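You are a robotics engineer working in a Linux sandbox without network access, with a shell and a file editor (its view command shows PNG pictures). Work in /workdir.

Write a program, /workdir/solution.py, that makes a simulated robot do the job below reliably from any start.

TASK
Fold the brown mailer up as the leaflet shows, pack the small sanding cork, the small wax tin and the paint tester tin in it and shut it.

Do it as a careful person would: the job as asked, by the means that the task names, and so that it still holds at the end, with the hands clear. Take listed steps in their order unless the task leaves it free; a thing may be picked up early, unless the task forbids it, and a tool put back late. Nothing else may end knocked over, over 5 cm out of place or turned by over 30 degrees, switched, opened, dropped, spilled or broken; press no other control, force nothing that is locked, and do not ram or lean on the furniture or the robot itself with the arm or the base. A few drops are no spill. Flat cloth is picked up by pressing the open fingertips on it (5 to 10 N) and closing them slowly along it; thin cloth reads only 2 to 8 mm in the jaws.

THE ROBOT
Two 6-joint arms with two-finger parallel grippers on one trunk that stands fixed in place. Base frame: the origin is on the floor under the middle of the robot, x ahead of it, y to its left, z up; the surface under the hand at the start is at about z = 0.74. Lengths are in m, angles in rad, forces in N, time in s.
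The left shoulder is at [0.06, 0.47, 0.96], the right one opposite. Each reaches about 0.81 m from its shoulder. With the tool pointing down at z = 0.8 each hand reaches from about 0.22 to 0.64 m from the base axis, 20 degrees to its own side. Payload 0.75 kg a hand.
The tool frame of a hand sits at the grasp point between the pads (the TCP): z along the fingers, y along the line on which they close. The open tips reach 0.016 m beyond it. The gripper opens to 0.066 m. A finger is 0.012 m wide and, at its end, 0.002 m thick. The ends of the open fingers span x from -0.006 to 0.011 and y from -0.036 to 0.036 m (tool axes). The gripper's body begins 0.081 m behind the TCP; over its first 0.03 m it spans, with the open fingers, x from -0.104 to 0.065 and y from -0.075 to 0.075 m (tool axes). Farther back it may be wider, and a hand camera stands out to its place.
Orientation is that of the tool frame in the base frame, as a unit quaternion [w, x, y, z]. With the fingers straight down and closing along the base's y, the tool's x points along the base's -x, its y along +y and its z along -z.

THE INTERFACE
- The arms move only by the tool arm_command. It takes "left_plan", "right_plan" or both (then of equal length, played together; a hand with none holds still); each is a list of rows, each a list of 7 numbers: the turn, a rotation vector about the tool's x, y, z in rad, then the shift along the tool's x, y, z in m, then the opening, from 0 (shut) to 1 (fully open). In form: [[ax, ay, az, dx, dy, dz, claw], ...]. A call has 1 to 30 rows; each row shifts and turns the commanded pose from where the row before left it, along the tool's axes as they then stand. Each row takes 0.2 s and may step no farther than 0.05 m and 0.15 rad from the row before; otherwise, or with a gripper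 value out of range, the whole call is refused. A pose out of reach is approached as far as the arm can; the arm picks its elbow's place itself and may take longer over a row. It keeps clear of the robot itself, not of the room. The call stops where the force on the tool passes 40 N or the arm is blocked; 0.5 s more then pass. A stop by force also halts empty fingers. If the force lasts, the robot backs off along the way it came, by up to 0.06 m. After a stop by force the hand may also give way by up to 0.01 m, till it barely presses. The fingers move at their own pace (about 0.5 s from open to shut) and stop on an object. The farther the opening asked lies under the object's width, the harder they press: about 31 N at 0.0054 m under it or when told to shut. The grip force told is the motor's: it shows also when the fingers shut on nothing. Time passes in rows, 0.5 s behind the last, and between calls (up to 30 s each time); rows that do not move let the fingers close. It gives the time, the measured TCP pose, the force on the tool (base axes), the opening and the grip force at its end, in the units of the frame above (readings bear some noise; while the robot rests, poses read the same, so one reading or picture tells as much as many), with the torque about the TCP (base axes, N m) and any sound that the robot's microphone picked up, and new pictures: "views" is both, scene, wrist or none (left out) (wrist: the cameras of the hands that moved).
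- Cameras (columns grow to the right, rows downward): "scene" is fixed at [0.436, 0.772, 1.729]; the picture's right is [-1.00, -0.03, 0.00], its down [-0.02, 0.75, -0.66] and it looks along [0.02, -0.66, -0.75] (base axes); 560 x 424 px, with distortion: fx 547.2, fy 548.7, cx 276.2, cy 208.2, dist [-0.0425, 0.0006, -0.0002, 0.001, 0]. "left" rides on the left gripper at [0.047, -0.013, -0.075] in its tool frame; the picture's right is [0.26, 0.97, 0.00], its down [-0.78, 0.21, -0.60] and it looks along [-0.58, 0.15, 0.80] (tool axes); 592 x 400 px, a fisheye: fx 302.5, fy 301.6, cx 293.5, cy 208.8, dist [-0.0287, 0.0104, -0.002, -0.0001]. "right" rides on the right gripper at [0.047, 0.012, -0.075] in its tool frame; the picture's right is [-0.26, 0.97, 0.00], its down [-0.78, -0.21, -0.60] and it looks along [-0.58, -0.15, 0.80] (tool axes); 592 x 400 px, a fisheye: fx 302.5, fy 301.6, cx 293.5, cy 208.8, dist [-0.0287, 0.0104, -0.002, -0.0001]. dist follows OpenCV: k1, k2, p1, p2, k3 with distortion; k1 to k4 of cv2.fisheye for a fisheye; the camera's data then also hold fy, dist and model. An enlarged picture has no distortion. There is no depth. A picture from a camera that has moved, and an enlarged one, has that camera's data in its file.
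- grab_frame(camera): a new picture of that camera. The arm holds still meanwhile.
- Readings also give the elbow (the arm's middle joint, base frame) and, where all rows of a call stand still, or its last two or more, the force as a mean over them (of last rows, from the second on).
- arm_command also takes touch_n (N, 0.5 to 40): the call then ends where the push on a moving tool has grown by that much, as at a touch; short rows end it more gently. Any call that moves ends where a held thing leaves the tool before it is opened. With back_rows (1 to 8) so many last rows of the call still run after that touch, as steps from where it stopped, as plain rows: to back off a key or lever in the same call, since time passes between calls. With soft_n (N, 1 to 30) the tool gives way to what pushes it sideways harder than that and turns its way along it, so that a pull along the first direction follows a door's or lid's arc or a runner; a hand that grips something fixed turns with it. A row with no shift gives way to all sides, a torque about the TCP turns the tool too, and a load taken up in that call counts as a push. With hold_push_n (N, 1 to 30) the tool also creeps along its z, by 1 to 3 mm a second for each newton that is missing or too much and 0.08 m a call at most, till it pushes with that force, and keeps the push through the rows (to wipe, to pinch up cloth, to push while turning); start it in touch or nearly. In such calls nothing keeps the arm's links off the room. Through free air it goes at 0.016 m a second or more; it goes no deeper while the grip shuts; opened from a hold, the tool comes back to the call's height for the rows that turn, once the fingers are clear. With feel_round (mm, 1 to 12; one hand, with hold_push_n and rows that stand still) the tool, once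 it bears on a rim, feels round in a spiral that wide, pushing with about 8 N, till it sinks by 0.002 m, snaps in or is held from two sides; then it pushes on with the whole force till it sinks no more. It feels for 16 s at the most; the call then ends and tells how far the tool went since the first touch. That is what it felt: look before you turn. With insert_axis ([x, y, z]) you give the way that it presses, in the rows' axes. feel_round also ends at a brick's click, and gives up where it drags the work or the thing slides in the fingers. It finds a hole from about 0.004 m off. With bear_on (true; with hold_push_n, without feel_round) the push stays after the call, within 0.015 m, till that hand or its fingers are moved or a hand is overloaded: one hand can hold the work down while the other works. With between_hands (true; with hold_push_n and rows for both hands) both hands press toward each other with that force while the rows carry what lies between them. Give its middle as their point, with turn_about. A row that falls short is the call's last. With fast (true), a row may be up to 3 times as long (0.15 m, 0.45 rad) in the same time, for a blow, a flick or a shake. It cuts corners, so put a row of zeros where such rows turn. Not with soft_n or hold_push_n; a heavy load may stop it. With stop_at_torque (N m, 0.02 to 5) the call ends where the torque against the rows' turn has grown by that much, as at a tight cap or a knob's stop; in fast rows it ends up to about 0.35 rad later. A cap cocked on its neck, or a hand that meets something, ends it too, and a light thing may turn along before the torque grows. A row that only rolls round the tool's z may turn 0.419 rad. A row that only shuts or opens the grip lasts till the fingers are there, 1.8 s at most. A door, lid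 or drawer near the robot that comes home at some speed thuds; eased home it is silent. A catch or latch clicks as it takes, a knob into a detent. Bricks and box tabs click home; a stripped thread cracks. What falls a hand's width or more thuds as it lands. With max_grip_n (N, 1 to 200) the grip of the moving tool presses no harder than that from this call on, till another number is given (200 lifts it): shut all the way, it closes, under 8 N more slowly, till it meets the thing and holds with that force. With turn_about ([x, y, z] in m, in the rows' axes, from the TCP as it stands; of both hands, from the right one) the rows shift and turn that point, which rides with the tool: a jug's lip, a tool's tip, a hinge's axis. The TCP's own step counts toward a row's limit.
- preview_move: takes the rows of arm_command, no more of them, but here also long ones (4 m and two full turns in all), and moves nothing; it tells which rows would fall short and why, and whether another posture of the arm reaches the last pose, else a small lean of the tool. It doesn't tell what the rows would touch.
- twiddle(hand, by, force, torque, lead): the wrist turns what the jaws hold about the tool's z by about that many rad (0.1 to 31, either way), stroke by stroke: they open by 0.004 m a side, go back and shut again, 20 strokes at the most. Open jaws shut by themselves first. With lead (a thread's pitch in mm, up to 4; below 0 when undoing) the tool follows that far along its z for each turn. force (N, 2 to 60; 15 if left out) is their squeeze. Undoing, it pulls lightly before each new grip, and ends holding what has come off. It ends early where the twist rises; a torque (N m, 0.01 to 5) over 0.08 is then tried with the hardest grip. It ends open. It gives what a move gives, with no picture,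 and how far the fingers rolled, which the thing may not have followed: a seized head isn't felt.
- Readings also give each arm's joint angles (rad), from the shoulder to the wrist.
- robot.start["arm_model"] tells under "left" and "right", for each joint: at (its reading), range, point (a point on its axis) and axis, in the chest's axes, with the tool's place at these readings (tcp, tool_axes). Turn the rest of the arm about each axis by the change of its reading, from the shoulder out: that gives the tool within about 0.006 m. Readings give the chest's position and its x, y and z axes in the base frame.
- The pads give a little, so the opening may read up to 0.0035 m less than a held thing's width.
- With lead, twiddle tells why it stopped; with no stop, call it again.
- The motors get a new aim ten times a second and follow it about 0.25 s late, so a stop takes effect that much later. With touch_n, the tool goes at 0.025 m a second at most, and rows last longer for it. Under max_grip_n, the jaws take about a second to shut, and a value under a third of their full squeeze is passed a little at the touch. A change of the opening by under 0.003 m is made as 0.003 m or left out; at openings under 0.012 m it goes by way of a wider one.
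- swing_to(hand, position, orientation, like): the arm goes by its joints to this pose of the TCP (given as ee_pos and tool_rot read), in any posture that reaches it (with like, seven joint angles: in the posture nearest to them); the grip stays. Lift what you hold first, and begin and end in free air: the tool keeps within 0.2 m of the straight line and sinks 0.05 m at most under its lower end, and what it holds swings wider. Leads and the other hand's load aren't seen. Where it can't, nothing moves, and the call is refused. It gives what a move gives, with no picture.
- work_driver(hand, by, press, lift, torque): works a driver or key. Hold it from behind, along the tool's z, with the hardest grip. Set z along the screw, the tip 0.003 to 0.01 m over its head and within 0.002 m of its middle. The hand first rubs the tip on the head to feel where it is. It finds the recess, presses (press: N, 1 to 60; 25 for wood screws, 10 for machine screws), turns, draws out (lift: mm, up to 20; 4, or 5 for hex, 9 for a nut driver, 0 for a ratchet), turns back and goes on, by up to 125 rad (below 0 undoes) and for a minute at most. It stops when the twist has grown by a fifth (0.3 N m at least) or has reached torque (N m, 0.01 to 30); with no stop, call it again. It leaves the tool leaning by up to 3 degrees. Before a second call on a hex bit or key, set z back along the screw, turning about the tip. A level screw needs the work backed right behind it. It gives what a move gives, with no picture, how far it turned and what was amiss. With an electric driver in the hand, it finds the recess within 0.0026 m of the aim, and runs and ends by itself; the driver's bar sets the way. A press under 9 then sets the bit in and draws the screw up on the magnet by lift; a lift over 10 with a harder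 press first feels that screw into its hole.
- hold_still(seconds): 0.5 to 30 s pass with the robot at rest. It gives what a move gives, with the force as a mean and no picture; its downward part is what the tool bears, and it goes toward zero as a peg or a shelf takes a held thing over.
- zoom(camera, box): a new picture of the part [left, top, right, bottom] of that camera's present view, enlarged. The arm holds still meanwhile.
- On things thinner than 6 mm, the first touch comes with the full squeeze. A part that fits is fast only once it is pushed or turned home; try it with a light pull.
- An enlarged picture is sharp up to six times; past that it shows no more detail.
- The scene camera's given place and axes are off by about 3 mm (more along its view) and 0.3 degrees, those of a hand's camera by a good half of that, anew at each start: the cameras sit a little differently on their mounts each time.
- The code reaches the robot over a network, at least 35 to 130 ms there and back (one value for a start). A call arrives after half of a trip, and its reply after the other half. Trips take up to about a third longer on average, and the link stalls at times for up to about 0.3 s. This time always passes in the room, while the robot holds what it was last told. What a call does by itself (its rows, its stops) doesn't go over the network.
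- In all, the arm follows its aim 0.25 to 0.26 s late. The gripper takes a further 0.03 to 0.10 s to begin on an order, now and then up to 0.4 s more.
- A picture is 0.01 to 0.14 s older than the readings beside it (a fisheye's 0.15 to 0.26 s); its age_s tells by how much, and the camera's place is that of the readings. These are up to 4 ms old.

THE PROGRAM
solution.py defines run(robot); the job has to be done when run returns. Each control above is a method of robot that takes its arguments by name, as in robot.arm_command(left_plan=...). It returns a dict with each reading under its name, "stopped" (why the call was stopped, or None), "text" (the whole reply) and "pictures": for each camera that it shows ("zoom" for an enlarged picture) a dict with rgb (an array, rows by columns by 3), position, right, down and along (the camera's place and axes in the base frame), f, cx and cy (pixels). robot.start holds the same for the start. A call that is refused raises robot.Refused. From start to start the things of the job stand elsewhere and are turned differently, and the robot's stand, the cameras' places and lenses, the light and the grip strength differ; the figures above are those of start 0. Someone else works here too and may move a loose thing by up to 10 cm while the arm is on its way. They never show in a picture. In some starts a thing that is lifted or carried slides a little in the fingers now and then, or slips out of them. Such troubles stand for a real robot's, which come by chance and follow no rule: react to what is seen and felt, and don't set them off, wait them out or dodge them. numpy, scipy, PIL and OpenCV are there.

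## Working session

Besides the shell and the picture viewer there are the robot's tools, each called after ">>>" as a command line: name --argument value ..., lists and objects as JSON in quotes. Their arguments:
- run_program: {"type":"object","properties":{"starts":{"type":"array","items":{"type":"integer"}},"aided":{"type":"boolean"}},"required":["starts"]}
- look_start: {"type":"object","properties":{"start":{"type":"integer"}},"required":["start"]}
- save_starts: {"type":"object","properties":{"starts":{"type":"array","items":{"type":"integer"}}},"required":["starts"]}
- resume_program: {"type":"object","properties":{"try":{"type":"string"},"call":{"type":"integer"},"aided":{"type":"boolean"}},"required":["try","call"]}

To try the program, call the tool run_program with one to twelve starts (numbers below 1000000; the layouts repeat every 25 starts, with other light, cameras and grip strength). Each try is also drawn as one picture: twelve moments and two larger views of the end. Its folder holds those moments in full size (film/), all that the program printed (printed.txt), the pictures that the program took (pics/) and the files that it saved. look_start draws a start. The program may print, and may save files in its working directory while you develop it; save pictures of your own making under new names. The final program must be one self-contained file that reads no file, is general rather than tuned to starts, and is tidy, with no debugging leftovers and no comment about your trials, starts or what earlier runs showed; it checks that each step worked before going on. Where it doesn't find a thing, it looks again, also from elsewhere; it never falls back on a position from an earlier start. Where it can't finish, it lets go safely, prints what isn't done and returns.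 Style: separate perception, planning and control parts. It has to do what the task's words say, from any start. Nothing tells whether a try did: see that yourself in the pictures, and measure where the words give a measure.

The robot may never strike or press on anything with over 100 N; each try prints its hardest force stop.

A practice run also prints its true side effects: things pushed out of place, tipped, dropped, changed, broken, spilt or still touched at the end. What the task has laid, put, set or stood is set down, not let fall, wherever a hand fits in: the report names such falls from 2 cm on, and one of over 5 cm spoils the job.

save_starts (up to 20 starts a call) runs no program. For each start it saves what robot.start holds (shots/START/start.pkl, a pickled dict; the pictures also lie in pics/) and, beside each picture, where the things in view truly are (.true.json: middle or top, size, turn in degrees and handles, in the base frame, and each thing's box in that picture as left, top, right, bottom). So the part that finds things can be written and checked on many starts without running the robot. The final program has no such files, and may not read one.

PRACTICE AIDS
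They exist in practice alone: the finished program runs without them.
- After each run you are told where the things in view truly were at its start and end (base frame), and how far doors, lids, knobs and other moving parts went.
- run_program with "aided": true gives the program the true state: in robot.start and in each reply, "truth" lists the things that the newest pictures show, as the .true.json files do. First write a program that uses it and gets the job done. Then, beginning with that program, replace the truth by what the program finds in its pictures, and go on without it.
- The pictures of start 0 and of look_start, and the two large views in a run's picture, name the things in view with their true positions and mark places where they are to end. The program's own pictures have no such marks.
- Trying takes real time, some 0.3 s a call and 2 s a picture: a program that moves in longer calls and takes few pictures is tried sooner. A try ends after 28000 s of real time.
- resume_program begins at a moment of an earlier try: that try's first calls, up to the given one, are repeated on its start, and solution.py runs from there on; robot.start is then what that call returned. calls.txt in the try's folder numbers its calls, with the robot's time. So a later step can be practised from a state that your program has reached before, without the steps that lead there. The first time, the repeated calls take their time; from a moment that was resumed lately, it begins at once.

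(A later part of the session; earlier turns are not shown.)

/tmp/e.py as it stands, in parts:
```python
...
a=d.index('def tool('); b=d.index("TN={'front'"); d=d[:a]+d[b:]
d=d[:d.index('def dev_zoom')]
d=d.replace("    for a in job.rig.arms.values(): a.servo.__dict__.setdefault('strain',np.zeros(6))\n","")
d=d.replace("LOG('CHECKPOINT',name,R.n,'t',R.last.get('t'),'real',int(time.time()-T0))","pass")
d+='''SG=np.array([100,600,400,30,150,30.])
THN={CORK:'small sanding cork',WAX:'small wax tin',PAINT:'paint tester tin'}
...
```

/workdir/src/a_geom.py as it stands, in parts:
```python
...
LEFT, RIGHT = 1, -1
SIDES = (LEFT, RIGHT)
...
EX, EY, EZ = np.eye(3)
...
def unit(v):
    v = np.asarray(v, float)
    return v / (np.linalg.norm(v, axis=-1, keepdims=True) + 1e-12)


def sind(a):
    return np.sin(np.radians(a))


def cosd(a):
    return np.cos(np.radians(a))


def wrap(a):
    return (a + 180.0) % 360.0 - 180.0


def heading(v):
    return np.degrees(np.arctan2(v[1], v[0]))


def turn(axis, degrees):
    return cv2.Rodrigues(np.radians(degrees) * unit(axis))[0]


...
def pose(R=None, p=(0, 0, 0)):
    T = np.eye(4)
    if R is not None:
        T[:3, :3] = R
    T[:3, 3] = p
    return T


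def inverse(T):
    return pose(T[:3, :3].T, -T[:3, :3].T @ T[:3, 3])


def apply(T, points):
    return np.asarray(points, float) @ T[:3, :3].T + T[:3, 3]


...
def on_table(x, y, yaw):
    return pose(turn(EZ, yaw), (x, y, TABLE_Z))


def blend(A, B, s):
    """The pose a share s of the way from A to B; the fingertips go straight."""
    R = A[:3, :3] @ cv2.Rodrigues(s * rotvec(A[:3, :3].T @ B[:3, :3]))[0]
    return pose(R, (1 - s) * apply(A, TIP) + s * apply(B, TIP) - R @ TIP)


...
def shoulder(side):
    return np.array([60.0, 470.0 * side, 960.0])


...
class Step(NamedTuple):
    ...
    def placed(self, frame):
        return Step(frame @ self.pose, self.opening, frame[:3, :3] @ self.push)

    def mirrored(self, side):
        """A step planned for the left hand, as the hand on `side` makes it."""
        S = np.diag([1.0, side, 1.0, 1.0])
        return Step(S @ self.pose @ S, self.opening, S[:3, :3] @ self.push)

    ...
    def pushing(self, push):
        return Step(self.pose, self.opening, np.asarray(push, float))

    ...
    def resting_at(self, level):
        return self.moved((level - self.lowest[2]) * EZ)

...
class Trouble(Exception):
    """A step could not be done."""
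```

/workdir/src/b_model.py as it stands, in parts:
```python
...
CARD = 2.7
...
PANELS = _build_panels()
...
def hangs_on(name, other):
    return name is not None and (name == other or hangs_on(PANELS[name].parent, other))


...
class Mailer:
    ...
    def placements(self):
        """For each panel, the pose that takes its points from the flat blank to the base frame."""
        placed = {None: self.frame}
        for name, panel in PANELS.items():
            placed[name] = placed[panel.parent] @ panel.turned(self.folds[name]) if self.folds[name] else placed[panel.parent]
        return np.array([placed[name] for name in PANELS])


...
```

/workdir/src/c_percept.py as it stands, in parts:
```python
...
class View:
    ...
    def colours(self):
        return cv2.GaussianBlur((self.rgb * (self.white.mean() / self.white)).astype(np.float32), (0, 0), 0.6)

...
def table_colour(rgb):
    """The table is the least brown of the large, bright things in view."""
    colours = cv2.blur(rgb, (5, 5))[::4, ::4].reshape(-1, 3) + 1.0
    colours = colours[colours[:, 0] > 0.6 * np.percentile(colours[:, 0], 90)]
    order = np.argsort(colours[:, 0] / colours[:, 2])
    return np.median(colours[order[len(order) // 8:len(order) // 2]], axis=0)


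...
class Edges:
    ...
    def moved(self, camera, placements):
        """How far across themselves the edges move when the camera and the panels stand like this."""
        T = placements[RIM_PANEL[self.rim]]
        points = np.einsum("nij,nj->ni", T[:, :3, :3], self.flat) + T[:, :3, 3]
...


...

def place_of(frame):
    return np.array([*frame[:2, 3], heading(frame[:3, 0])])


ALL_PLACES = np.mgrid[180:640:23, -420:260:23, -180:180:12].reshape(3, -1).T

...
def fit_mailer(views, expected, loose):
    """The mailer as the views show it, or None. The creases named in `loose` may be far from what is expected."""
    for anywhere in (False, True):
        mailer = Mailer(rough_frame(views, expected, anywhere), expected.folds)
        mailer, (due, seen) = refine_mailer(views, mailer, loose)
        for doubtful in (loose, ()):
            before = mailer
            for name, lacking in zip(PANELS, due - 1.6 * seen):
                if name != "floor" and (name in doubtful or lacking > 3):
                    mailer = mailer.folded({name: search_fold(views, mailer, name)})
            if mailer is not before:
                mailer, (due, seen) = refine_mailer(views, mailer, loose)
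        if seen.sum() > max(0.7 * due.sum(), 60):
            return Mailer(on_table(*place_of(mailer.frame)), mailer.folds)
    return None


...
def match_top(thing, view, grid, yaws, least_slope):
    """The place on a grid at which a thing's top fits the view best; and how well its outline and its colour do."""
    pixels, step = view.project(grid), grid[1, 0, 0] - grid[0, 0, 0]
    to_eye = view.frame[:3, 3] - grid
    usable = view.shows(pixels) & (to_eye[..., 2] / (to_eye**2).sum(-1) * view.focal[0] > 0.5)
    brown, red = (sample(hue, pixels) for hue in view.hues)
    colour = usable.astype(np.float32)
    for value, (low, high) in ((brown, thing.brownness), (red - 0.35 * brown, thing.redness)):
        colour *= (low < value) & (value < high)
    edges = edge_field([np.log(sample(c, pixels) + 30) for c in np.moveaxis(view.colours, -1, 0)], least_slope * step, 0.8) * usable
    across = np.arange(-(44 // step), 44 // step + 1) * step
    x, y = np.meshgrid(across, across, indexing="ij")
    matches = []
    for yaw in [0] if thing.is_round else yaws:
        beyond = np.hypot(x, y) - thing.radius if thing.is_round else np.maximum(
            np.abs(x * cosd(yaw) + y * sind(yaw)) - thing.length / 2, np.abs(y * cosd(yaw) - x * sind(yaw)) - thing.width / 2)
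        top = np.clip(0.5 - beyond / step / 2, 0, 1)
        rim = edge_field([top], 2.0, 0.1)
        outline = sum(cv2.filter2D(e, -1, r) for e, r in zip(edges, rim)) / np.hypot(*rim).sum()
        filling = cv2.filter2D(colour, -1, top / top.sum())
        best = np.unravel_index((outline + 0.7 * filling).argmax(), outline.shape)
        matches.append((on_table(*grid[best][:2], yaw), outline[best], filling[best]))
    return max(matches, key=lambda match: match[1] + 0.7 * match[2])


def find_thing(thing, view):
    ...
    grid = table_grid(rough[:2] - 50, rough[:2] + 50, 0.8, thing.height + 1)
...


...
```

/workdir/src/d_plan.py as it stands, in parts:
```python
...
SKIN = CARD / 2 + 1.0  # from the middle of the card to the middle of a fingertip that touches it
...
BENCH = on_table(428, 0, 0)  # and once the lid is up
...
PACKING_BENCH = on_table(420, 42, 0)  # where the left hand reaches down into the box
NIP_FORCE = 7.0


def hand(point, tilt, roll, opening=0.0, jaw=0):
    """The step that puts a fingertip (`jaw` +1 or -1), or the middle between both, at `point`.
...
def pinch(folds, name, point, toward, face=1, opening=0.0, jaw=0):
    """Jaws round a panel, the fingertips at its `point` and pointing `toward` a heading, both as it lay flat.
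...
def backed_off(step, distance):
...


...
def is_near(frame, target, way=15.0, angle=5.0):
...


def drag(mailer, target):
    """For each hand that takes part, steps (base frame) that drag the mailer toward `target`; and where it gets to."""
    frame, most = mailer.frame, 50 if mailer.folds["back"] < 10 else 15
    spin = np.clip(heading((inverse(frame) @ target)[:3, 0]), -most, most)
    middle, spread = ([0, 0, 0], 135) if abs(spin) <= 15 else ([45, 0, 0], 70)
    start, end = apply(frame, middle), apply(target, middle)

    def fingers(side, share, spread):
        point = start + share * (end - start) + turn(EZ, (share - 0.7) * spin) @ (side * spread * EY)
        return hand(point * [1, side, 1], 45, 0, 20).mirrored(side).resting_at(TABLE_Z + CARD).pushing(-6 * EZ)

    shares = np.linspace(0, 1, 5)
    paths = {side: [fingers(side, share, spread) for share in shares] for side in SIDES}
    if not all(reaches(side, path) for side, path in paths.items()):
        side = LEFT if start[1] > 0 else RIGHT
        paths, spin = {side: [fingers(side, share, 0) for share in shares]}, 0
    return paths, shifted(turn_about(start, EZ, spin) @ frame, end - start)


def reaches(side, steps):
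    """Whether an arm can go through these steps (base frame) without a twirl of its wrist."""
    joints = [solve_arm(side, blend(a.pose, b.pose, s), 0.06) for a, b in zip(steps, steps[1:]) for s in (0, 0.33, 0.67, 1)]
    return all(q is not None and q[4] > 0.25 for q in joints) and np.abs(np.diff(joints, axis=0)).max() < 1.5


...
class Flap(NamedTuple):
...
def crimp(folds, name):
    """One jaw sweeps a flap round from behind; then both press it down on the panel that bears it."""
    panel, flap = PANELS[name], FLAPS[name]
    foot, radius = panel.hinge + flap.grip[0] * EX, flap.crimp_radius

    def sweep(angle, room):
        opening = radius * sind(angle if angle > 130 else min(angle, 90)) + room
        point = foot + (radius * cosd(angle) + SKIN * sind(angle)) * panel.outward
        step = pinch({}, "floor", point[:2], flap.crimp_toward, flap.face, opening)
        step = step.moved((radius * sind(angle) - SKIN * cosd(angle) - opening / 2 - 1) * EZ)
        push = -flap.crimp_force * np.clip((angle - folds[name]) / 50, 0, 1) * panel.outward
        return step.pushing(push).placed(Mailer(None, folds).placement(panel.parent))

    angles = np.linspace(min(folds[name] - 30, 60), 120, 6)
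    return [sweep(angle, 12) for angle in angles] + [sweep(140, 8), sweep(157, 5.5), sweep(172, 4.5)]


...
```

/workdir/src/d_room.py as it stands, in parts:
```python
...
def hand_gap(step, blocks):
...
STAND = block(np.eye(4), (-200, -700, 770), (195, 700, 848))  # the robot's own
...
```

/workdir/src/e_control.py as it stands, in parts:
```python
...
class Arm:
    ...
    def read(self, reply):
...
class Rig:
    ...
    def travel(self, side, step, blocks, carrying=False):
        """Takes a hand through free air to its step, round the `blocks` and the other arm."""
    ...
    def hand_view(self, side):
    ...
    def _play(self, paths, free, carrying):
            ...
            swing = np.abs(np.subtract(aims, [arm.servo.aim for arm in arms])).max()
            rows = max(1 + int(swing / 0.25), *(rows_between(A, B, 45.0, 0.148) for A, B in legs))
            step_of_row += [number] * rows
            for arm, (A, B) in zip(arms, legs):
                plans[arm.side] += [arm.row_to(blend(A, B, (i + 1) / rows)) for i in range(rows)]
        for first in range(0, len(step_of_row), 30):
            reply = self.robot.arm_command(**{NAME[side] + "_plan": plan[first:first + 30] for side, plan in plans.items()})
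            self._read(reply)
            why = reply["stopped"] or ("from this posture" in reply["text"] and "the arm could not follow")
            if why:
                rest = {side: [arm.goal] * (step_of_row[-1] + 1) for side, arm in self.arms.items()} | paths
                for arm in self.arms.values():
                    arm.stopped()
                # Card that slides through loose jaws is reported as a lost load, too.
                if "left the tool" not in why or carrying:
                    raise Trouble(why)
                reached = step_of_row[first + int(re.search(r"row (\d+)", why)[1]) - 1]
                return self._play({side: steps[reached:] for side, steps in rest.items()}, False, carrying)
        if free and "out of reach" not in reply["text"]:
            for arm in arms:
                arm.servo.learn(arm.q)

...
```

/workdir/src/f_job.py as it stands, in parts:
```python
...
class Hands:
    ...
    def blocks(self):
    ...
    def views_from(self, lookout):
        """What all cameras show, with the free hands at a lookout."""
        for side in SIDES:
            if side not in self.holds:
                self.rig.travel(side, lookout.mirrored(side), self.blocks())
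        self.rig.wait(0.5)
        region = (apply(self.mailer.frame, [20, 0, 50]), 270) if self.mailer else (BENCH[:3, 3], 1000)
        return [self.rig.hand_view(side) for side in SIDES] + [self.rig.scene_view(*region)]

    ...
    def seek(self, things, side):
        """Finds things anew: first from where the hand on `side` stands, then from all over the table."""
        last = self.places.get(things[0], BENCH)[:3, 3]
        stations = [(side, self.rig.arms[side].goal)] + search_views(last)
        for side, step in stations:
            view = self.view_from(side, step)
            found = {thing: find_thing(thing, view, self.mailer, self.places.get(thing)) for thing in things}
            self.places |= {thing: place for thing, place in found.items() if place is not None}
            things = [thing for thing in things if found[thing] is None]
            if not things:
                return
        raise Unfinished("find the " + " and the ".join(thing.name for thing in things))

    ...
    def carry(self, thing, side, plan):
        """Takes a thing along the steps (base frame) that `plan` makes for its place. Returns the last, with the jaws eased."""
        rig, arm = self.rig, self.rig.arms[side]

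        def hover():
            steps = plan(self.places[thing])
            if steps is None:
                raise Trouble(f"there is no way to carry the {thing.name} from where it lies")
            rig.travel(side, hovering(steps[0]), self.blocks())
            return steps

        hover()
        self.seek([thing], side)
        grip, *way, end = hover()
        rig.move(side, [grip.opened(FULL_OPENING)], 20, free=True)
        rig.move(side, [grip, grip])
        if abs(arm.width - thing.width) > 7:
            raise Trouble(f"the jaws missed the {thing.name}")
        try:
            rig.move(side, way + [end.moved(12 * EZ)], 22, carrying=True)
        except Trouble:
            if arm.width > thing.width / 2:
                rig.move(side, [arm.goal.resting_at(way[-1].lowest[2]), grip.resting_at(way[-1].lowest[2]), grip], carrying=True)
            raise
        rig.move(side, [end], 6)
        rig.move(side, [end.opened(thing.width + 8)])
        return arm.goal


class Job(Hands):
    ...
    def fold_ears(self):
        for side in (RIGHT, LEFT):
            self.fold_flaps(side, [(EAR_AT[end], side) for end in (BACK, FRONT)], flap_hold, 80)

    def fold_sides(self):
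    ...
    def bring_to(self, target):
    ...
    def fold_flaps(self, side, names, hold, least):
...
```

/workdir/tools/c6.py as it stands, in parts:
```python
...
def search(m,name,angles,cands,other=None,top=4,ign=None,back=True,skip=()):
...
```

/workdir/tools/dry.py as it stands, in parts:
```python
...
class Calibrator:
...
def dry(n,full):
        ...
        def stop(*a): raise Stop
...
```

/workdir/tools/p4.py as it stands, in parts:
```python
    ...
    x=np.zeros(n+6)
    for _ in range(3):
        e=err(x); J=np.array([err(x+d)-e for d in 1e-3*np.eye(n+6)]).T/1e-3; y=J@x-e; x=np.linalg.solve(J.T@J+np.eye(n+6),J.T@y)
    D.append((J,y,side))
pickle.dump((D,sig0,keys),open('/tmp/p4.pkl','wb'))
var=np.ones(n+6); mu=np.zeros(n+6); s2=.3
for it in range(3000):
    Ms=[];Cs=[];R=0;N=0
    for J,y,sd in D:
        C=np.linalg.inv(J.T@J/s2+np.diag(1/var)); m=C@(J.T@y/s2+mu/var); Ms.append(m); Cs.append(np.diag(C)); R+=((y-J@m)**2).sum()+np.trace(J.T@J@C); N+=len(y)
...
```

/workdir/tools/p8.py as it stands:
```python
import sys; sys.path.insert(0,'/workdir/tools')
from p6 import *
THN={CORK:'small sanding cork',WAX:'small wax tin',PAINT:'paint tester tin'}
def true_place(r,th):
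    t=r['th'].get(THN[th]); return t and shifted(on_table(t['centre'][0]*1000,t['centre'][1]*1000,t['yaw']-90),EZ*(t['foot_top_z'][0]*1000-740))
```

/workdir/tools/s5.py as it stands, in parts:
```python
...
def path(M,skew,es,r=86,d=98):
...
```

```bash
cd /workdir; for s in 108 123 104 122; do echo == $s; awk '/# .* drag/{f=1} /calib 2/{f=0} f' runs/057_start$s/log.txt | head -$([ $s = 108 ] && echo 9 || echo 17) | cut -c1-170; done; grep -n "" runs/057_start108/calls.txt | sed -n 96,104p | cut -c1-150
```

```text
== 108
# 95 drag | t 162 real 199  
  call 97 {'right hand out of reach, approached as far as the arm can': "row 3 (row 3: the arm would meet the robot's body; short by 0.004 m and 0.0 rad)"}
    97 r [ 0  0 17] m [-3 28 28] f [ 31 -89 -98] w20  
  call 98 {'right hand out of reach, approached as far as the arm can': "row 1 (row 1: the arm would meet the robot's body; short by 0.004 m and 0.0 rad)"}
    98 r [0 0 7] m [-3 27 38] f [  38 -103 -115] w20  
    99 r [ 0  0 44] m [-3 28 36] f [  53 -130 -125] w20  
    100 r [ 73 -97  44] m [ 0 30 35] f [ 48 -97 -85] w20  
    101 r [ 0 30 79] m [ 3 24 47] f [  56 -106  -83] w20  
    102 r [  3  54 132] m [ 3 25 45] f [  57 -102  -75] w26  
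== 123
# 84 drag | t 125 real 169  
    93 l [ -25 -202    6] m [-4  0  1] f [ 2  3 -8] w20  box 407 29 741 yaw 156 tilt 0
    93 r [38 77  7] m [ -1 -11   0] f [-5  4 -9] w20  
# 105 drag | t 158 real 215  
    114 l [ -4 -84   6] m [-11   6   1] f [  7   5 -10] w20  box 400 41 741 yaw 163 tilt 0
    114 r [105  -4   7] m [ 0 11  0] f [ -6  -4 -10] w21  
    118 r [105  19   7] m [ 0 -1  0] f [0 0 2] w20  box 402 43 742 yaw 163 tilt 0
# 126 drag | t 186 real 252  
    135 l [ -3 -73   7] m [-11   8   0] f [ 5  1 -7] w19  box 395 46 741 yaw 169 tilt 0
    135 r [115  -1   7] m [-3 16  0] f [-1 -4 -7] w20  
    139 r [98 29  7] m [2 0 0] f [ 0  1 -1] w20  box 397 45 742 yaw 169 tilt 0
# 147 drag | t 213 real 291  
    156 l [-10 -67   7] m [-10   9   1] f [ 4 -2 -6] w19  box 390 47 741 yaw 174 tilt 0
    156 r [116   6   7] m [-4 16  0] f [ -2  -5 -10] w20  
# 168 drag | t 241 real 328  
    177 l [-14 -60   7] m [-8 10  1] f [ 4 -1 -7] w19  box 383 49 741 yaw 179 tilt 0
    177 r [116  10   7] m [-6 15  0] f [-1 -5 -8] w20  
== 104
# 95 drag | t 156 real 200  
    101 r [-252 -125    6] m [20 -1  1] f [-4  1 -6] w20  box 358 -4 741 yaw -125 tilt 0
# 110 drag | t 181 real 237  
    119 l [-58  48   6] m [4 9 1] f [ 2 -3 -8] w20  box 340 9 741 yaw -113 tilt 0
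    119 r [42 50  7] m [6 1 0] f [-1 -4 -7] w20  
# 131 drag | t 209 real 275  
    140 l [-20  56   6] m [6 9 1] f [ 3 -5 -9] w20  box 327 8 741 yaw -104 tilt 0
# 152 drag | t 236 real 311  
    161 l [-61 114   6] m [9 8 1] f [ 1 -6 -9] w20  box 312 5 741 yaw -97 tilt 0
    161 r [ 23 142   7] m [-7 -2  0] f [ 3 -1 -9] w20  
# 173 drag | t 264 real 345  
    182 l [-28 127   6] m [7 6 0] f [-2 -2 -6] w20  box 308 4 742 yaw -94 tilt 0
    182 r [ 15 139   7] m [-10  -4   0] f [ 2  2 -9] w20  
== 122
# 95 drag | t 158 real 202  
    104 l [112  99   7] m [-10   2   0] f [ 2  0 -6] w20  box 314 -37 741 yaw -67 tilt 0
    104 r [  4 -10  10] m [ 4 13  1] f [ 5 -5 -9] w20  
    106 l [50 65 13] m [-1  1 -3] f [ 0 -1 -1] w26  box 312 -36 741 yaw -67 tilt 0
# 116 drag | t 188 real 242  
    125 l [85 79  7] m [-17  -3   0] f [  5  -2 -10] w20  box 309 -25 741 yaw -73 tilt 0
    125 r [15 43 10] m [ 6 11  1] f [  3  -6 -11] w20  
    129 r [41 75 10] m [0 0 0] f [ 1 -2 -1] w20  box 307 -24 741 yaw -73 tilt 0
# 137 drag | t 213 real 280  
    146 l [75 75  7] m [-18  -4   0] f [ 5  0 -9] w19  box 305 -19 741 yaw -76 tilt 0
    146 r [23 55 10] m [ 8 12  0] f [  2  -6 -11] w20  
    148 l [35 61 13] m [-1  0 -1] f [ 1 -1 -2] w26  box 303 -17 741 yaw -76 tilt 0
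    151 r [45 77 16] m [ 0  2 -1] f [ 1 -2 -1] w26  box 301 -18 741 yaw -77 tilt 0
# 158 drag | t 240 real 315  
    167 l [ 47 146   7] m [-12  -3   0] f [ 3  5 -4] w20  box 305 -6 741 yaw -84 tilt 0
    167 r [-31 113   9] m [8 7 1] f [  2  -7 -10] w20  
# 179 drag | t 267 real 349  
96:96 165.3 s arm_command
97:97 166.6 s arm_command
98:98 167.4 s arm_command
99:99 168.7 s arm_command
100:100 172.7 s arm_command
101:101 174.1 s arm_command
102:102 176.6 s arm_command
103:103 178.6 s arm_command
104:104 180.5 s arm_command
```

```bash
cd /workdir && awk '/fold_walls/{f=1} f' runs/057_start111/log.txt | cut -c1-150 | head -90; echo; awk '/fold_ears/{f=1} f' runs/057_start104/log.txt | cut -c1-150 | grep -E "box|#|back=" | head -30
```

```text
# 184 fold_walls | t 310 real 377  
# 184 stand_wall_up 1 | t 310 real 377  
# 184 raise_wall 1 | t 310 real 377  
# 184 nip_ear 1 | t 310 real 377  
    197 r [ 78 103   4] m [-3 -4  0] f [ 1 -5 -9] w64  
    198 r [78 90 28] m [-1  0 -1] f [ 1 -5 -2] w63 beR=34 
    199 r [ 77 104  38] m [3 1 0] f [ 0  0 -1] w62 beR=12 
    208 r [92 91  8] m [ 1 -4  3] f [ 2 -1 -2] w2 beR=49 
    209 r [56 93 40] m [ 0  1 -2] f [ 1 -2  0] w2 back=76 beR=30 
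    210 r [81 91 28] m [-2  0  0] f [ 0  1 -1] w2 back=33 beR=44 
    211 r [80 91 28] m [0 0 0] f [ 2 -2 -1] w32 beR=24 
    229 r [ 80 104  27] m [ 1 -2  1] f [0 1 1] w2 back=31 beR=23 
    230 r [119  96  27] m [3 0 2] f [ 2 -3 -4] w3 front=1 back=139 beR=-14 box 367 -7 742 yaw -73 tilt 0
    232 r [175 108  37] m [0 1 0] f [0 0 0] w2 back=84 feR=2 beR=5 oR=3 tR=2 iR=1 box 423 -1 755 yaw -88 tilt 6
    233 r [ 57 107  38] m [ 0  1 -1] f [-1  0  0] w36 back=81 beR=3 oR=1 tR=1 box 425 -1 742 yaw -89 tilt 0
# 240 stand_wall_up -1 | t 414 real 529  
# 240 raise_wall -1 | t 414 real 529  
# 240 nip_ear -1 | t 414 real 529  
    254 r [-78  91  29] m [-2  0  0] f [ 0 -4 -1] w63 front=0 feR=37 
    255 r [-80 106  38] m [0 0 0] f [0 1 1] w62 feR=13 
    264 r [-92  91   8] m [ 1 -2  3] f [ 3 -4 -7] w2 front=2 feR=49 
    265 r [-68  91  37] m [ 1 -3  3] f [ 0  0 -1] w2 front=56 feR=47 
    266 r [-86  91  23] m [ 1 -2  2] f [ 2 -3 -3] w2 front=22 feR=49 
    267 r [-85  89  25] m [-1  0  0] f [ 3 -4 -3] w32 feR=28 
    268 r [-87 132 103] m [ 0  0 -1] f [-1  1  0] w32 feR=24 
    284 r [-84 104  23] m [0 0 0] f [ 1 -1 -1] w2 front=21 feR=22 
    285 r [-14 104  27] m [ 1 -4  5] f [ 2 -1 -3] w3 front=140 back=78 feL=-4 feR=-16 box 438 2 742 yaw -90 tilt 0
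    287 r [-56 104  37] m [2 0 2] f [ 1 -2 -3] w2 front=83 feL=-1 feR=-2 oR=3 box 428 1 747 yaw -90 tilt 3
    288 r [-56 106  39] m [-1  0  0] f [ 1 -2 -3] w36 back=77 oR=1 box 428 1 741 yaw -90 tilt 0
# 294 fold_ears | t 508 real 659  
# 294 turn_flap -1 ('back ear', -1) flap_hold 122 6 | t 508 real 659  
    306 r [43 73 39] m [-4 -7  1] f [-1  3  1] w2 back=82 beR=121 
    308 r [41 94 39] m [ 0 -3  2] f [-1  1 -3] w2 beR=67 
    309 r [41 91 42] m [ 1 -2  1] f [-2  2  1] w24 back=76 
# 315 turn_flap -1 ('front ear', -1) flap_hold 122 6 | t 541 real 717  
    319 r [-39  73  37] m [ 1 -6  1] f [-3  4  0] w2 front=82 feR=121 box 424 1 742 yaw -91 tilt 0
    321 r [-37  94  38] m [ 0 -3  1] f [ 0  0 -1] w2 feR=68 
# 328 crimp_flap -1 ('back ear', -1) flap_hold | t 566 real 769  
    331 r [60 75 35] m [ 0 -1  0] f [-1  0  1] w35 back=74 beR=115 
    332 r [62 62 34] m [2 0 0] f [ 0 -2  0] w9 back=72 beR=166 
    334 r [ 64 105  34] m [0 0 0] f [-1  1  1] w26 back=74 beR=94 
# 340 crimp_flap -1 ('front ear', -1) flap_hold | t 584 real 802 back=72 
    343 r [-56  75  35] m [0 0 0] f [-1 -1  2] w35 feR=120 
    344 r [-58  62  35] m [ 0  1 -1] f [-1 -1 -1] w9 front=77 feR=165 
    346 r [-60 105  35] m [ 0 -2 -1] f [ 0  0 -1] w27 front=74 feR=93 
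# 352 turn_flap 1 ('back ear', 1) flap_hold 122 6 | t 601 real 837  
    364 r [  0 140   8] m [-2  0  0] f [  4  -3 -12] w60  box 420 0 742 yaw -90 tilt 0
    372 l [46 73 40] m [6 7 2] f [ 0 -3  2] w2 back=76 lid=-2 beL=123 wL=107 box 420 -2 743 yaw -91 tilt 1
    374 l [44 94 40] m [4 3 1] f [-2  1  1] w2 back=70 beL=67 wL=62 box 416 -1 742 yaw -89 tilt 0
    376 l [ 28 111 116] m [0 1 0] f [ 1 -1 -1] w24 lid=-1 
# 381 turn_flap 1 ('front ear', 1) flap_hold 122 6 | t 641 real 920  
    384 l [-64 108  34] m [ 1 -1  0] f [-3  4  4] w2 oR=-0 
    385 l [-45  73  39] m [ 6  9 -1] f [ 2 -4 -2] w2 front=76 feL=120 box 421 -3 742 yaw -91 tilt 0
    387 l [-43  94  40] m [ 4  2 -1] f [-2  1  0] w2 front=74 feL=66 
# 394 crimp_flap 1 ('back ear', 1) flap_hold | t 666 real 983  
    397 l [63 75 34] m [-3 -3  0] f [ 0 -1  0] w35 back=67 beL=133 
    398 l [65 62 34] m [3 4 0] f [ 1 -4 -2] w8 back=65 beL=171 wL=65 oR=1 
    400 l [ 67 106  33] m [0 1 0] f [ 1 -1 -1] w27 beL=96 wL=62 
# 406 crimp_flap 1 ('front ear', 1) flap_hold | t 684 real 1023 back=66 
!! While trying to fold the left front ear: the left hand cannot reach [350. 150. 816.].
# 406 let_go | t 684 real 1023  
# 416 crimp_flap 1 ('front ear', 1) flap_hold | t 693 real 1041  
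!! While trying to fold the left front ear: the left hand cannot reach [348. 149. 816.].
# 424 let_go | t 700 real 1057  box 419 -5 742 yaw -91 tilt 0
# 434 crimp_flap 1 ('front ear', 1) flap_hold | t 710 real 1076  
    438 r [  0 140   8] m [-1  1  0] f [  2  -1 -11] w60  box 417 -6 742 yaw -90 tilt 0
!! While trying to fold the left front ear: the left hand cannot reach [343. 146. 816.].
# 442 let_go | t 717 real 1092  
    445 r [ -2 139   9] m [0 1 0] f [ 1 -1  0] w66  box 415 -8 742 yaw -91 tilt 0
# 452 crimp_flap 1 ('front ear', 1) flap_hold | t 726 real 1113  
!! While trying to fold the left front ear: the left hand cannot reach [340. 145. 816.].
# 460 let_go | t 733 real 1128  
    463 r [ -4 140   8] m [1 0 1] f [ 0 -1  0] w66  box 413 -9 742 yaw -90 tilt 0
FAILED 470 side, [(EAR_AT[end], side) for end in (BACK, FRONT)], flap_hold, 80)
    ~~~~~~~~~~~~~~~^^^^^^^^^^^^^^^^^^^^^^^^^^^^^^^^^^^^^^^^^^^^^^^^^^^^^^^^^^^^^^^^^^^^^
  File "solution.py", line 1454, in fold_flaps
    self.fold(name, least, lambda: self.crimp_flap(side, name, hold))
    ~~~~~~~~~^^^^^^^^^^^^^^^^^^^^^^^^^^^^^^^^^^^^^^^^^^^^^^^^^^^^^^^^
  File "solution.py", line 1341, in fold
    self.achieve(f"fold the {label(name)}", lambda: self.mailer.folds[name] >= least, act, tries)
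    ~~~~~~~~~~~~^^^^^^^^^^^^^^^^^^^^^^^^^^^^^^^^^^^^^^^^^^^^^^^^^^^^^^^^^^^^^^^^^^^^^^^^^^^^^^^^^
  File "solution.py", line 1129, in achieve
    raise Unfinished(what)
<run_path>.Unfinished: fold the left front ear


# 480 fold_ears | t 768 real 1190  
# 480 turn_flap -1 ('back ear', -1) flap_hold 122 6 | t 768 real 1190  
    491 r [ 62 108  34] m [ 0 -3  2] f [-1  1  0] w3 back=72 oL=-1 tL=1 beR=-2 box 440 5 742 yaw -89 tilt 0
    492 r [43 73 39] m [0 0 2] f [0 0 1] w2 back=80 lid=-1 oL=-0 beR=125 box 443 6 741 yaw -88 tilt 0
    494 r [41 94 39] m [ 3 -2  3] f [-1  0 -3] w2 back=75 beR=70 
# 501 turn_flap -1 ('front ear', -1) flap_hold 122 6 | t 802 real 1272  
    504 r [-61 108  35] m [ 0  1 -1] f [-1  0  3] w2 front=81 feR=-2 box 447 8 742 yaw -86 tilt 0
# 514 crimp_flap -1 ('back ear', -1) flap_hold | t 828 real 1331  
    517 r [60 75 35] m [-1  0 -1] f [-3  1  2] w35 back=64 beR=134 
    518 r [62 62 34] m [-2  2  1] f [ 3 -4 -3] w6 back=67 lid=1 beR=172 box 450 9 742 yaw -85 tilt 0
# 526 crimp_flap -1 ('front ear', -1) flap_hold | t 846 real 1367  
    530 r [-59  62  35] m [ 2  8 -3] f [ 2 -7 -5] w8 front=95 tL=0 feR=172 box 452 10 741 yaw -85 tilt 0
# 538 turn_flap 1 ('back ear', 1) flap_hold 122 6 | t 862 real 1400  
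    557 l [ 68 108  32] m [-3 -1  0] f [ 1 -1 -1] w2 back=62 beL=-4 
# 557 let_go | t 883 real 1432  
    560 r [ -2 141   6] m [0 1 2] f [ 1 -1 -1] w66  box 450 8 742 yaw -85 tilt 0
# 567 turn_flap 1 ('back ear', 1) flap_hold 122 6 | t 894 real 1450  
    578 l [ 70 108  31] m [-1 -1  1] f [0 0 0] w3 back=58 beL=-5 
# 578 let_go | t 908 real 1473  
    579 l [ 69 107  32] m [-1  0  0] f [0 0 0] w18 back=62 beL=-1 
# 588 turn_flap 1 ('back ear', 1) flap_hold 122 6 | t 920 real 1491  
    599 l [ 70 108  31] m [-1 -1  0] f [ 1 -1 -1] w2 back=58 beL=-4 
# 599 let_go | t 934 real 1511  
    600 l [ 70 107  32] m [ 1 -1  1] f [ 1 -1 -2] w18 back=62 beL=-1 
    602 r [ -2 139   6] m [1 0 2] f [1 0 0] w66  box 449 6 741 yaw -86 tilt 0
# 609 turn_flap 1 ('back ear', 1) flap_hold 122 6 | t 946 real 1527  
    620 l [ 70 108  31] m [-3 -2  0] f [ 1  0 -2] w2 back=59 beL=-4 
# 620 let_go | t 960 real 1548  
    621 l [ 67 106  31] m [-1  0  0] f [ 0  0 -1] w18 back=62 beL=-1 
```

```bash
cd /workdir
cat tools/dry.py tools/dryclear.py tools/opt.py; grep -l "out of reach" runs/057*/log.txt
```

```text
# kinematic dry run of the whole job: python3 tools/dry.py [full] starts...
import os; os.environ['OMP_NUM_THREADS']='1'; os.environ['OPENBLAS_NUM_THREADS']='1'
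import sys,pickle,json,time,traceback
exec(open('/workdir/tools/clear.py').read())
THN={CORK:'small sanding cork',WAX:'small wax tin',PAINT:'paint tester tin'}
def truth(n):
    T={}
    for c in ('left','right','scene'):
        for t in json.load(open(f'/workdir/shots/{n}/pics/000_{c}.true.json'))['things']: T[t['name']]=t
    t=T['brown mailer']; M=on_table(t['centre'][0]*1000,t['centre'][1]*1000,t['yaw']+90)
    P={k:on_table(T[v]['centre'][0]*1000,T[v]['centre'][1]*1000,T[v]['yaw']-90) if v in T else on_table(450,150,0) for k,v in THN.items()}
    return M,P
class Stop(Exception): pass
class Fake:
    Refused=ValueError
    def __init__(s,n): s.start=pickle.load(open(f'/workdir/shots/{n}/start.pkl','rb'))
class Calibrator:
    def __init__(s,c): s.c=c
    def refined(s,v,f): S['cal'].append(len(v)); return s.c
def _play(self,paths,free,carrying):
    j=S['job']; who=[f.name for f in traceback.extract_stack() if f.filename=='<string>' and f.name not in('<lambda>','achieve','fold','run','do','move','follow')]
    S['t']+=.5+.2*len(list(paths.values())[0])
    for side,steps in paths.items():
        a=self.arms[side]
        for st in steps:
            q0=a.q; a.command_for(st); a.q=a.servo.aim; a.width=st.opening
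            if a.q[4]<.22 or abs(a.q-q0).max()>.45 or solve_arm(side,st.pose,.04) is None: S['warn'].add(f"{'/'.join(who[-3:])}:{'LR'[side<0]}"+(' q5' if a.q[4]<.22 else ' jump' if abs(a.q-q0).max()>.45 else ' limit'))
            for th,p in S['P'].items():
                if st.opening<th.width and th not in S['held'] and np.linalg.norm(apply(st.pose,TIP)-p[:3,3])<14: S['held'][th]=(side,inverse(st.pose)@p)
                if S['held'].get(th,(0,))[0]==side:
                    if st.opening>th.width: del S['held'][th]; S['log'].append(f"{th.name[0]}{'LR'[side<0]}{np.degrees(np.arccos(-st.pose[2,2])):.0f}>{p[:2,3].round().astype(int)}")
                    else: S['P'][th]=st.pose@S['held'][th][1]; a.width=th.width
        if S['full'] and j.mailer: S['frames'].append(('/'.join(who[-3:]),j.mailer,side,steps,self.arms[-side].goal,dict(S['P'])))
    if who[-1]=='drag': S['log'].append(f'drag{len(paths)}')
    if who[-1]=='lock_side': self.clicks+=.3
Rig._play=_play; Rig.wait=lambda s,t:S.__setitem__('t',S['t']+t+.5); Rig.hand_view=Rig.scene_view=lambda *a:S.__setitem__('pics',S['pics']+1)
find_blank=lambda v:S['M']; fit_mailer=lambda v,m,l:m; find_thing=lambda t,*a:S['P'][t]
bare_spots=lambda v,spots:[s for s in spots if all(np.linalg.norm(s[:3,3]-p[:3,3])>75 for p in S['P'].values())]
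def dry(n,full):
    global S
    M,P=truth(n); S=dict(M=M,P=P,held={},t=0,pics=0,log=[],warn=set(),cal=[],full=full,frames=[]); t0=time.time()
    j=S['job']=Job(Fake(n))
    if not full:
        def stop(*a): raise Stop
        j.stand_wall_up=stop
    try: j.run()
    except Stop: pass
    except (Unfinished,Trouble) as e: print('FAIL',repr(e))
    print(n,'t%d'%S['t'],'pics',S['pics'],'cpu%d'%(time.time()-t0),S['cal'],*S['log'],*sorted(S['warn']),flush=True)
    return S
if __name__=='__main__':
    for n in sys.argv[1:]:
        if n!='full': dry(int(n),'full' in sys.argv)
__name__='x'
exec(open('/workdir/tools/dry.py').read())
S=dry(19,True); seen=set()
for who,m,side,steps,other,P in S['frames']:
    steps=steps[::2]+steps[-1:]
    w,Q=check('',[(m,{side:s,-side:other}) for s in steps],lim=3,quiet=True)
    L='LR'[side<0]
    free=any(k in who for k in('travel','pack','carry'))
    w={k:v for k,v in w.items() if ((k[0][0]==L and (free or k[1] in('plat','table') or k[0][1:4] not in('fin','tip'))) or k[1][0]=='R') and not ('lock' in who and 'inner' in k[1])}
    g=min(hand_gap(s,[thing_block(t,p) for t,p in P.items() if p[1,3]>300]) for s in steps) if 'carry' not in who and 'aside' not in who else 99
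    if (w or g<12) and (who,L,*w) not in seen: seen.add((who,L,*w)); print(who,L,'thinggap %.0f'%g if g<12 else '',', '.join(f'{a}/{b} {d:.0f}@{i}/{len(steps)}' for (a,b),(d,i) in sorted(w.items(),key=lambda t:t[1])[:3]))
# parameter search for strokes
import os; os.environ['OMP_NUM_THREADS']='1'; os.environ['OPENBLAS_NUM_THREADS']='1'
exec(open('/workdir/tools/clear.py').read())
import multiprocessing as mp
def rate(frames,ign=(),tips=(),lim=14):
    "frames: (mailer,{side:step in base}); ign: panels fingers may touch; tips: panels tips may touch. Returns sorted margins"
    w,Q=check('',frames,lim=lim,skip=tuple(tips)+tuple(ign),quiet=True)
    c=[(round(float(d),1),f'{a}/{b}@{i}') for (a,b),(d,i) in w.items() if not (a[1:4] in('fin','tip') and b in ign)]
    c=[(((d*2+4 if d>0 else d*8+4) if n[1:4] in('fin','tip') and '/plat' not in n else d),n) for d,n in c]
    for s,q in Q.items():
        if not q: continue
        q=np.array(q); L='LR'[s<0]
        c+=[((q[:,2].min()-12)*.8,L+'sing'),((125-q[:,2].max())*1.2,L+'q5'),((175-abs(q[:,[1,3]]).max())*.8,L+'q46'),((603-q[:,0].max())/2,L+'reach')]
        if len(q)>1 and abs(np.diff(q[:,1:],axis=0)).max()>150: c.append((-30,L+'flip'))
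    return sorted((round(float(d),1),n) for d,n in c)
def cost(c,lim=14): return sum(max(0,lim-d)**2*(1 if i==0 else .25) for i,(d,n) in enumerate(c))
def _ev(p): 
    c=_F(**p); return cost(c)+_REG(p),c
def optimise(F,space,n=240,rounds=5,seed=0,top=3,reg=lambda p:0,init=()):
    global _F,_REG; _F=F; _REG=reg; rng=np.random.default_rng(seed); R=[]
    with mp.Pool() as pool:
        for r in range(rounds):
            P=list(init) if r==0 else []
            for i in range(n if r==0 else n//2):
                if r==0: P.append({k:(v[rng.integers(len(v))] if isinstance(v,list) else round(rng.uniform(*v))) for k,v in space.items()})
                else:
                    b=R[min(int(rng.exponential(4)),len(R)-1)][2]
                    P.append({k:(b[k] if isinstance(v,list) else round(np.clip(b[k]+rng.normal()*(v[1]-v[0])*.2/r,*v))) for k,v in space.items()})
            R+=[(*e,p) for e,p in zip(pool.map(_ev,P),P)]; R.sort(key=lambda t:t[0])
    for e,c,p in R[:top]: print('%.0f'%e,' '.join(f'{k}={v}' for k,v in p.items()),[x for x in c[:4] if x[0]<14])
    return R[0][2]
def B(m,side,s): return s.mirrored(side).placed(m.frame)
runs/057_start108/log.txt
```

```bash
cd /workdir && python3 - <<'E'
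import sys; sys.path.insert(0,'tools'); from ed import sub
s=open('src/d_plan.py').read()
old=s[s.index('def drag('):s.index('def reaches(')]
sub('src/d_plan.py',old,'''def dragging(side, name, frames):
    """Steps (base frame) in which a hand presses on the middle of a flat panel and takes it along; or None."""
    middle = np.array([*(PANELS[name].polygon.min(0) + PANELS[name].polygon.max(0)) / 2, CARD])
    points, halfway = np.array([apply(frame, middle) for frame in frames]), frames[len(frames) // 2]
    pushes = 3 * unit(np.diff(points, axis=0, prepend=points[:1])) - 6 * EZ
    to_shoulder = heading(apply(inverse(halfway), shoulder(side)) - middle) - 90 * side
    for tilt, swing in product((28, 45), (15, -15)):
        step = hand(np.zeros(3), tilt, 0, 20).mirrored(side).placed(pose(turn(EZ, to_shoulder - side * swing), middle))
        steps = [step.resting_at(CARD).placed(frame).pushing(push) for frame, push in zip(frames, pushes)]
        whole = [backed_off(steps[0], 80)] + steps + [backed_off(steps[-1], 80)]
        if points[:, 0].min() > TABLE_EDGE and reaches(side, whole) and min(hand_gap(s, [STAND]) for s in whole) > 15:
            return steps
    return None


def drag(mailer, target):
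    """For each hand that takes part, steps (base frame) that drag the mailer toward `target`; and where it gets to.

    It takes two hands, far apart, to turn it.
    """
    level = [name for name, T in zip(PANELS, mailer.placements())
             if T[2, 2] > cosd(6) and np.ptp(PANELS[name].polygon, axis=0).prod() > 5000]
    start, change = place_of(mailer.frame), place_of(target) - place_of(mailer.frame)
    change[2] = wrap(change[2])
    for share, turning in product((1, 0.7, 0.5, 0.3), (True,)) :
        frames = [on_table(*start + change * np.minimum([1.5 * s, 1.5 * s, s], 1)) for s in np.linspace(0, share, 7)]
        ways = [[way for name in level if (way := dragging(side, name, frames))] for side in SIDES]
        options = []
        for left, right in product(*ways):
            apart = np.array([a.lowest - b.lowest for a, b in zip(left, right)])
            if np.linalg.norm(apart[0]) > 210 and apart[:, 1].min() > 90:
                options.append((1.2 * np.linalg.norm(apart[0]) - apart[:, 1].min(), {LEFT: left, RIGHT: right}))
        if options:
            return min(options, key=lambda option: option[0])[1], frames[-1]
    frames = [on_table(*start + change * [s, s, 0]) for s in np.linspace(0, 1, 7)]
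    for side, name in product(SIDES, level):
        if way := dragging(side, name, frames):
            return {side: way}, frames[-1]
    raise Trouble("the mailer lies out of reach")


'''.replace('for share, turning in product((1, 0.7, 0.5, 0.3), (True,)) :','for share in (1, 0.7, 0.5, 0.3):'),
'''NIP_FORCE = 7.0''','''NIP_FORCE = 7.0
TABLE_EDGE = 285.0  # from here on there is table under a fingertip''',
'''    def sweep(angle, room):
        opening = radius * sind(angle if angle > 130 else min(angle, 90)) + room
        point = foot + (radius * cosd(angle) + SKIN * sind(angle)) * panel.outward
        step = pinch({}, "floor", point[:2], flap.crimp_toward, flap.face, opening)
        step = step.moved((radius * sind(angle) - SKIN * cosd(angle) - opening / 2 - 1) * EZ)
''','''    def sweep(angle):
        height = radius * sind(angle) - SKIN * cosd(angle)
        opening = height + np.interp(angle - folds[name], [-25, 15], [10, 2.3])
        point = foot + (radius * cosd(angle) + SKIN * sind(angle)) * panel.outward
        step = pinch({}, "floor", point[:2], flap.crimp_toward, flap.face, opening).moved((height - opening / 2 - 1) * EZ)
''','''    angles = np.linspace(min(folds[name] - 30, 60), 120, 6)
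    return [sweep(angle, 12) for angle in angles] + [sweep(140, 8), sweep(157, 5.5), sweep(172, 4.5)]
''','''    return [sweep(angle) for angle in (*np.linspace(min(folds[name] - 30, 60), 120, 6), 140, 157, 172)]
''')
s=open('src/c_percept.py').read()
sub('src/c_percept.py','''def place_of(frame):
    return np.array([*frame[:2, 3], heading(frame[:3, 0])])


''','','''    order = np.argsort(colours[:, 0] / colours[:, 2])
    return np.median(colours[order[len(order) // 8:len(order) // 2]], axis=0)
''','''    brown = np.log(colours[:, 0] / colours[:, 2])
    return np.median(colours[brown < np.percentile(brown, 10) + 0.12], axis=0)
''','''        if seen.sum() > max(0.7 * due.sum(), 60):
''','''        in_doubt = any(seen[[hangs_on(other, name) for other in PANELS]].sum() < 8 for name in loose[:1])
        if seen.sum() > max(0.7 * due.sum(), 60) and not in_doubt:
''','''or None. The creases named in `loose` may be far from what is expected."""''','''or None.

    The creases named in `loose` may be far from what is expected; the first of them has to be in sight.
    """''','(outline + 0.7 * filling).argmax()','(outline * (0.3 + filling)).argmax()','match[1] + 0.7 * match[2]','match[1] * (0.3 + match[2])')
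sub('src/a_geom.py','''def blend(''','''def place_of(frame):
    return np.array([*frame[:2, 3], heading(frame[:3, 0])])


def blend(''')
sub('src/e_control.py','''("from this posture" in reply["text"] and "the arm could not follow")''','''(re.search("from this posture|out of reach", reply["text"]) and "the arm could not follow")''',
'''if free and "out of reach" not in reply["text"]:''','if free:')
sub('src/f_job.py','''        """What all cameras show, with the free hands at a lookout."""
        for side in SIDES:
            if side not in self.holds:
                self.rig.travel(side, lookout.mirrored(side), self.blocks())
''','''        """What the scene camera shows, and the cameras of the free hands from a lookout."""
        free = [side for side in SIDES if side not in self.holds]
        for side in free:
            self.rig.travel(side, lookout.mirrored(side), self.blocks())
''','[self.rig.hand_view(side) for side in SIDES]','[self.rig.hand_view(side) for side in free]',
'find_thing(thing, view, self.mailer, self.places.get(thing))','find_thing(thing, view)',
'''        hover()
        self.seek([thing], side)
        grip, *way, end = hover()
''','''        for _ in range(3):
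            aimed_at = self.places[thing]
            hover()
            self.seek([thing], side)
            if is_near(self.places[thing], aimed_at, 15, 360):
                break
        grip, *way, end = hover()
''','''        for side in (RIGHT, LEFT):
            self.fold_flaps(side, [(EAR''','''        for side in (RIGHT, LEFT):
            self.bring_to(BENCH)
            self.fold_flaps(side, [(EAR''')
sub('tools/dry.py','''Rig._play=_play;''','''Rig._play=_play;''')
E
head -20 tools/clear.py; (python3 tools/dry.py $(seq 0 12) > /tmp/o1.txt &); python3 tools/dry.py $(seq 13 24) > /tmp/o2.txt; sleep 5; cat /tmp/o1.txt /tmp/o2.txt | sed 's/[swp][LR][0-9]*>\[[^]]*\]//g'
```

```text
# offline clearance checker
import glob
exec(''.join(open(f).read() for f in sorted(glob.glob('/workdir/src/*.py'))))
from scipy.spatial import ConvexHull
import itertools
np.set_printoptions(precision=1,suppress=True,linewidth=200)
class Hull:
    def __init__(s,pts,d=6):
        pts=np.array(pts,float); h=ConvexHull(pts); s.eq=np.unique(np.round(h.equations,5),axis=0); P=[pts]
        for t in h.simplices:
            for a,b in ((0,1),(1,2),(0,2)):
                a,b=pts[t[a]],pts[t[b]]; P.append(np.linspace(a,b,int(np.linalg.norm(a-b)/d)+2))
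        P=np.vstack(P); _,i=np.unique(np.round(P/(d*.6)),axis=0,return_index=True); s.P=np.vstack([pts,P[i]]); s.c=pts.mean(0); s.r=np.linalg.norm(pts-s.c,axis=1).max(); s.pts=pts; s.tri=h.simplices
    def sd(s,P): return (P@s.eq[:,:3].T+s.eq[:,3]).max(1)
def box(x,y,z): return list(itertools.product(x,y,z))
_sec=[(16,(-2.5,8.5),(0,2)),(2.5,(-7,11),(.3,7)),(-32,(-21,18),(4,22.3)),(-55,(-28,28),(6.5,26)),(-77,(-28,28),(6.5,26))]
FING={j:[Hull(box(a[1],np.array(a[2])*j,[a[0]])+box(b[1],np.array(b[2])*j,[b[0]]),4) for a,b in zip(_sec,_sec[1:])] for j in (1,-1)}
BODY={s:dict(rail=Hull(box((-19,19),(-75,75),(-100,-77))),body=Hull(box((-30,30),(-33,33),(-225,-100)),10),d405=Hull(box((-115,-65),(-25,25),(-140,-96))),brk=Hull(box((-70,-19),(-10,10),(-125,-100))),cam=Hull(box((40,65),(-12.5*s-14,-12.5*s+14),(-92,-70))+box([19],(-8,8),(-100,-85)))) for s in SIDES}
FORE=Hull(box((-28,28),(-28,28),(-300,0)),14)
PH={n:Hull([(*p,z) for p in P.polygon for z in (0,CARD)],4) for n,P in PANELS.items()}
0 t286 pics 57 cpu4 [13, 13]     drag2 drag2 drag1
FAIL Unfinished('bring the mailer into place')
1 t258 pics 51 cpu4 [11]    drag2 drag2 drag1 drag1 drag1 drag1 drag1 drag1
FAIL Unfinished('bring the mailer into place')
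2 t276 pics 52 cpu6 [12]    drag1 drag2 drag2 drag2 drag1 drag1 drag1 drag1
FAIL Unfinished('bring the mailer into place')
3 t267 pics 51 cpu5 [11]    drag2 drag2 drag2 drag1 drag1 drag1 drag1 drag1
FAIL Unfinished('bring the mailer into place')
4 t287 pics 53 cpu5 [13]    drag1 drag2 drag2 drag2 drag1 drag1 drag1 drag1
FAIL Unfinished('bring the mailer into place')
5 t243 pics 51 cpu6 [11]    drag2 drag1 drag1 drag1 drag1 drag1 drag1 drag1
6 t262 pics 54 cpu3 [13, 13]    drag2 drag2 drag1
7 t262 pics 53 cpu3 [12, 13]   pLnan>[430 400] drag2 drag2 drag2
8 t208 pics 47 cpu1 [12, 13]    drag1
FAIL Unfinished('bring the mailer into place')
9 t272 pics 53 cpu5 [13]    drag1 drag2 drag2 drag1 drag1 drag1 drag1 drag1 find_blank/views_from/travel:L limit
FAIL Unfinished('bring the mailer into place')
10 t259 pics 50 cpu6 [10]    drag2 drag2 drag2 drag1 drag1 drag1 drag1 drag1
FAIL Unfinished('bring the mailer into place')
11 t269 pics 53 cpu6 [13]    drag1 drag2 drag2 drag1 drag1 drag1 drag1 drag1
12 t215 pics 48 cpu2 [13, 13]    drag1
FAIL Unfinished('bring the mailer into place')
13 t301 pics 56 cpu6 [13]     drag2 drag2 drag2 drag1 drag1 drag1 drag1 drag1
14 t311 pics 60 cpu4 [13, 13]     drag2 drag2 drag2 drag1
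FAIL Unfinished('bring the mailer into place')
15 t256 pics 53 cpu5 [13]   wLnan>[430 400] drag1 drag2 drag1 drag1 drag1 drag1 drag1 drag1
FAIL Unfinished('bring the mailer into place')
16 t271 pics 50 cpu6 [10]    drag2 drag2 drag2 drag2 drag1 drag1 drag1 drag1
FAIL Unfinished('bring the mailer into place')
17 t276 pics 53 cpu5 [13]    drag1 drag2 drag2 drag2 drag1 drag1 drag1 drag1
FAIL Unfinished('bring the mailer into place')
18 t265 pics 53 cpu6 [13]    drag2 drag2 drag1 drag1 drag1 drag1 drag1 drag1
19 t208 pics 48 cpu2 [13, 13]    drag1
FAIL Unfinished('bring the mailer into place')
20 t245 pics 52 cpu4 [12]    drag2 drag1 drag1 drag1 drag1 drag1 drag1 drag1
FAIL Unfinished('bring the mailer into place')
21 t296 pics 52 cpu5 [12]    drag2 drag2 drag2 drag2 drag1 drag1 drag1 drag1
FAIL Unfinished('bring the mailer into place')
22 t285 pics 52 cpu6 [12]    drag2 drag2 drag2 drag2 drag1 drag1 drag1 drag1
FAIL Unfinished('bring the mailer into place')
23 t223 pics 50 cpu5 [10]    drag1 drag1 drag1 drag1 drag1 drag1 drag1 drag1
FAIL Unfinished('bring the mailer into place')
24 t235 pics 52 cpu7 [12]    drag1 drag1 drag1 drag1 drag1 drag1 drag1 drag1/workdir/tools/dry.py:31: RuntimeWarning: invalid value encountered in arccos
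  if st.opening>th.width: del S['held'][th]; S['log'].append(f"{th.name[0]}{'LR'[side<0]}{np.degrees(np.arccos(-st.pose[2,2])):.0f}>{p[:2,3].round().astype(int)}")
/workdir/tools/dry.py:31: RuntimeWarning: invalid value encountered in arccos
  if st.opening>th.width: del S['held'][th]; S['log'].append(f"{th.name[0]}{'LR'[side<0]}{np.degrees(np.arccos(-st.pose[2,2])):.0f}>{p[:2,3].round().astype(int)}")
```

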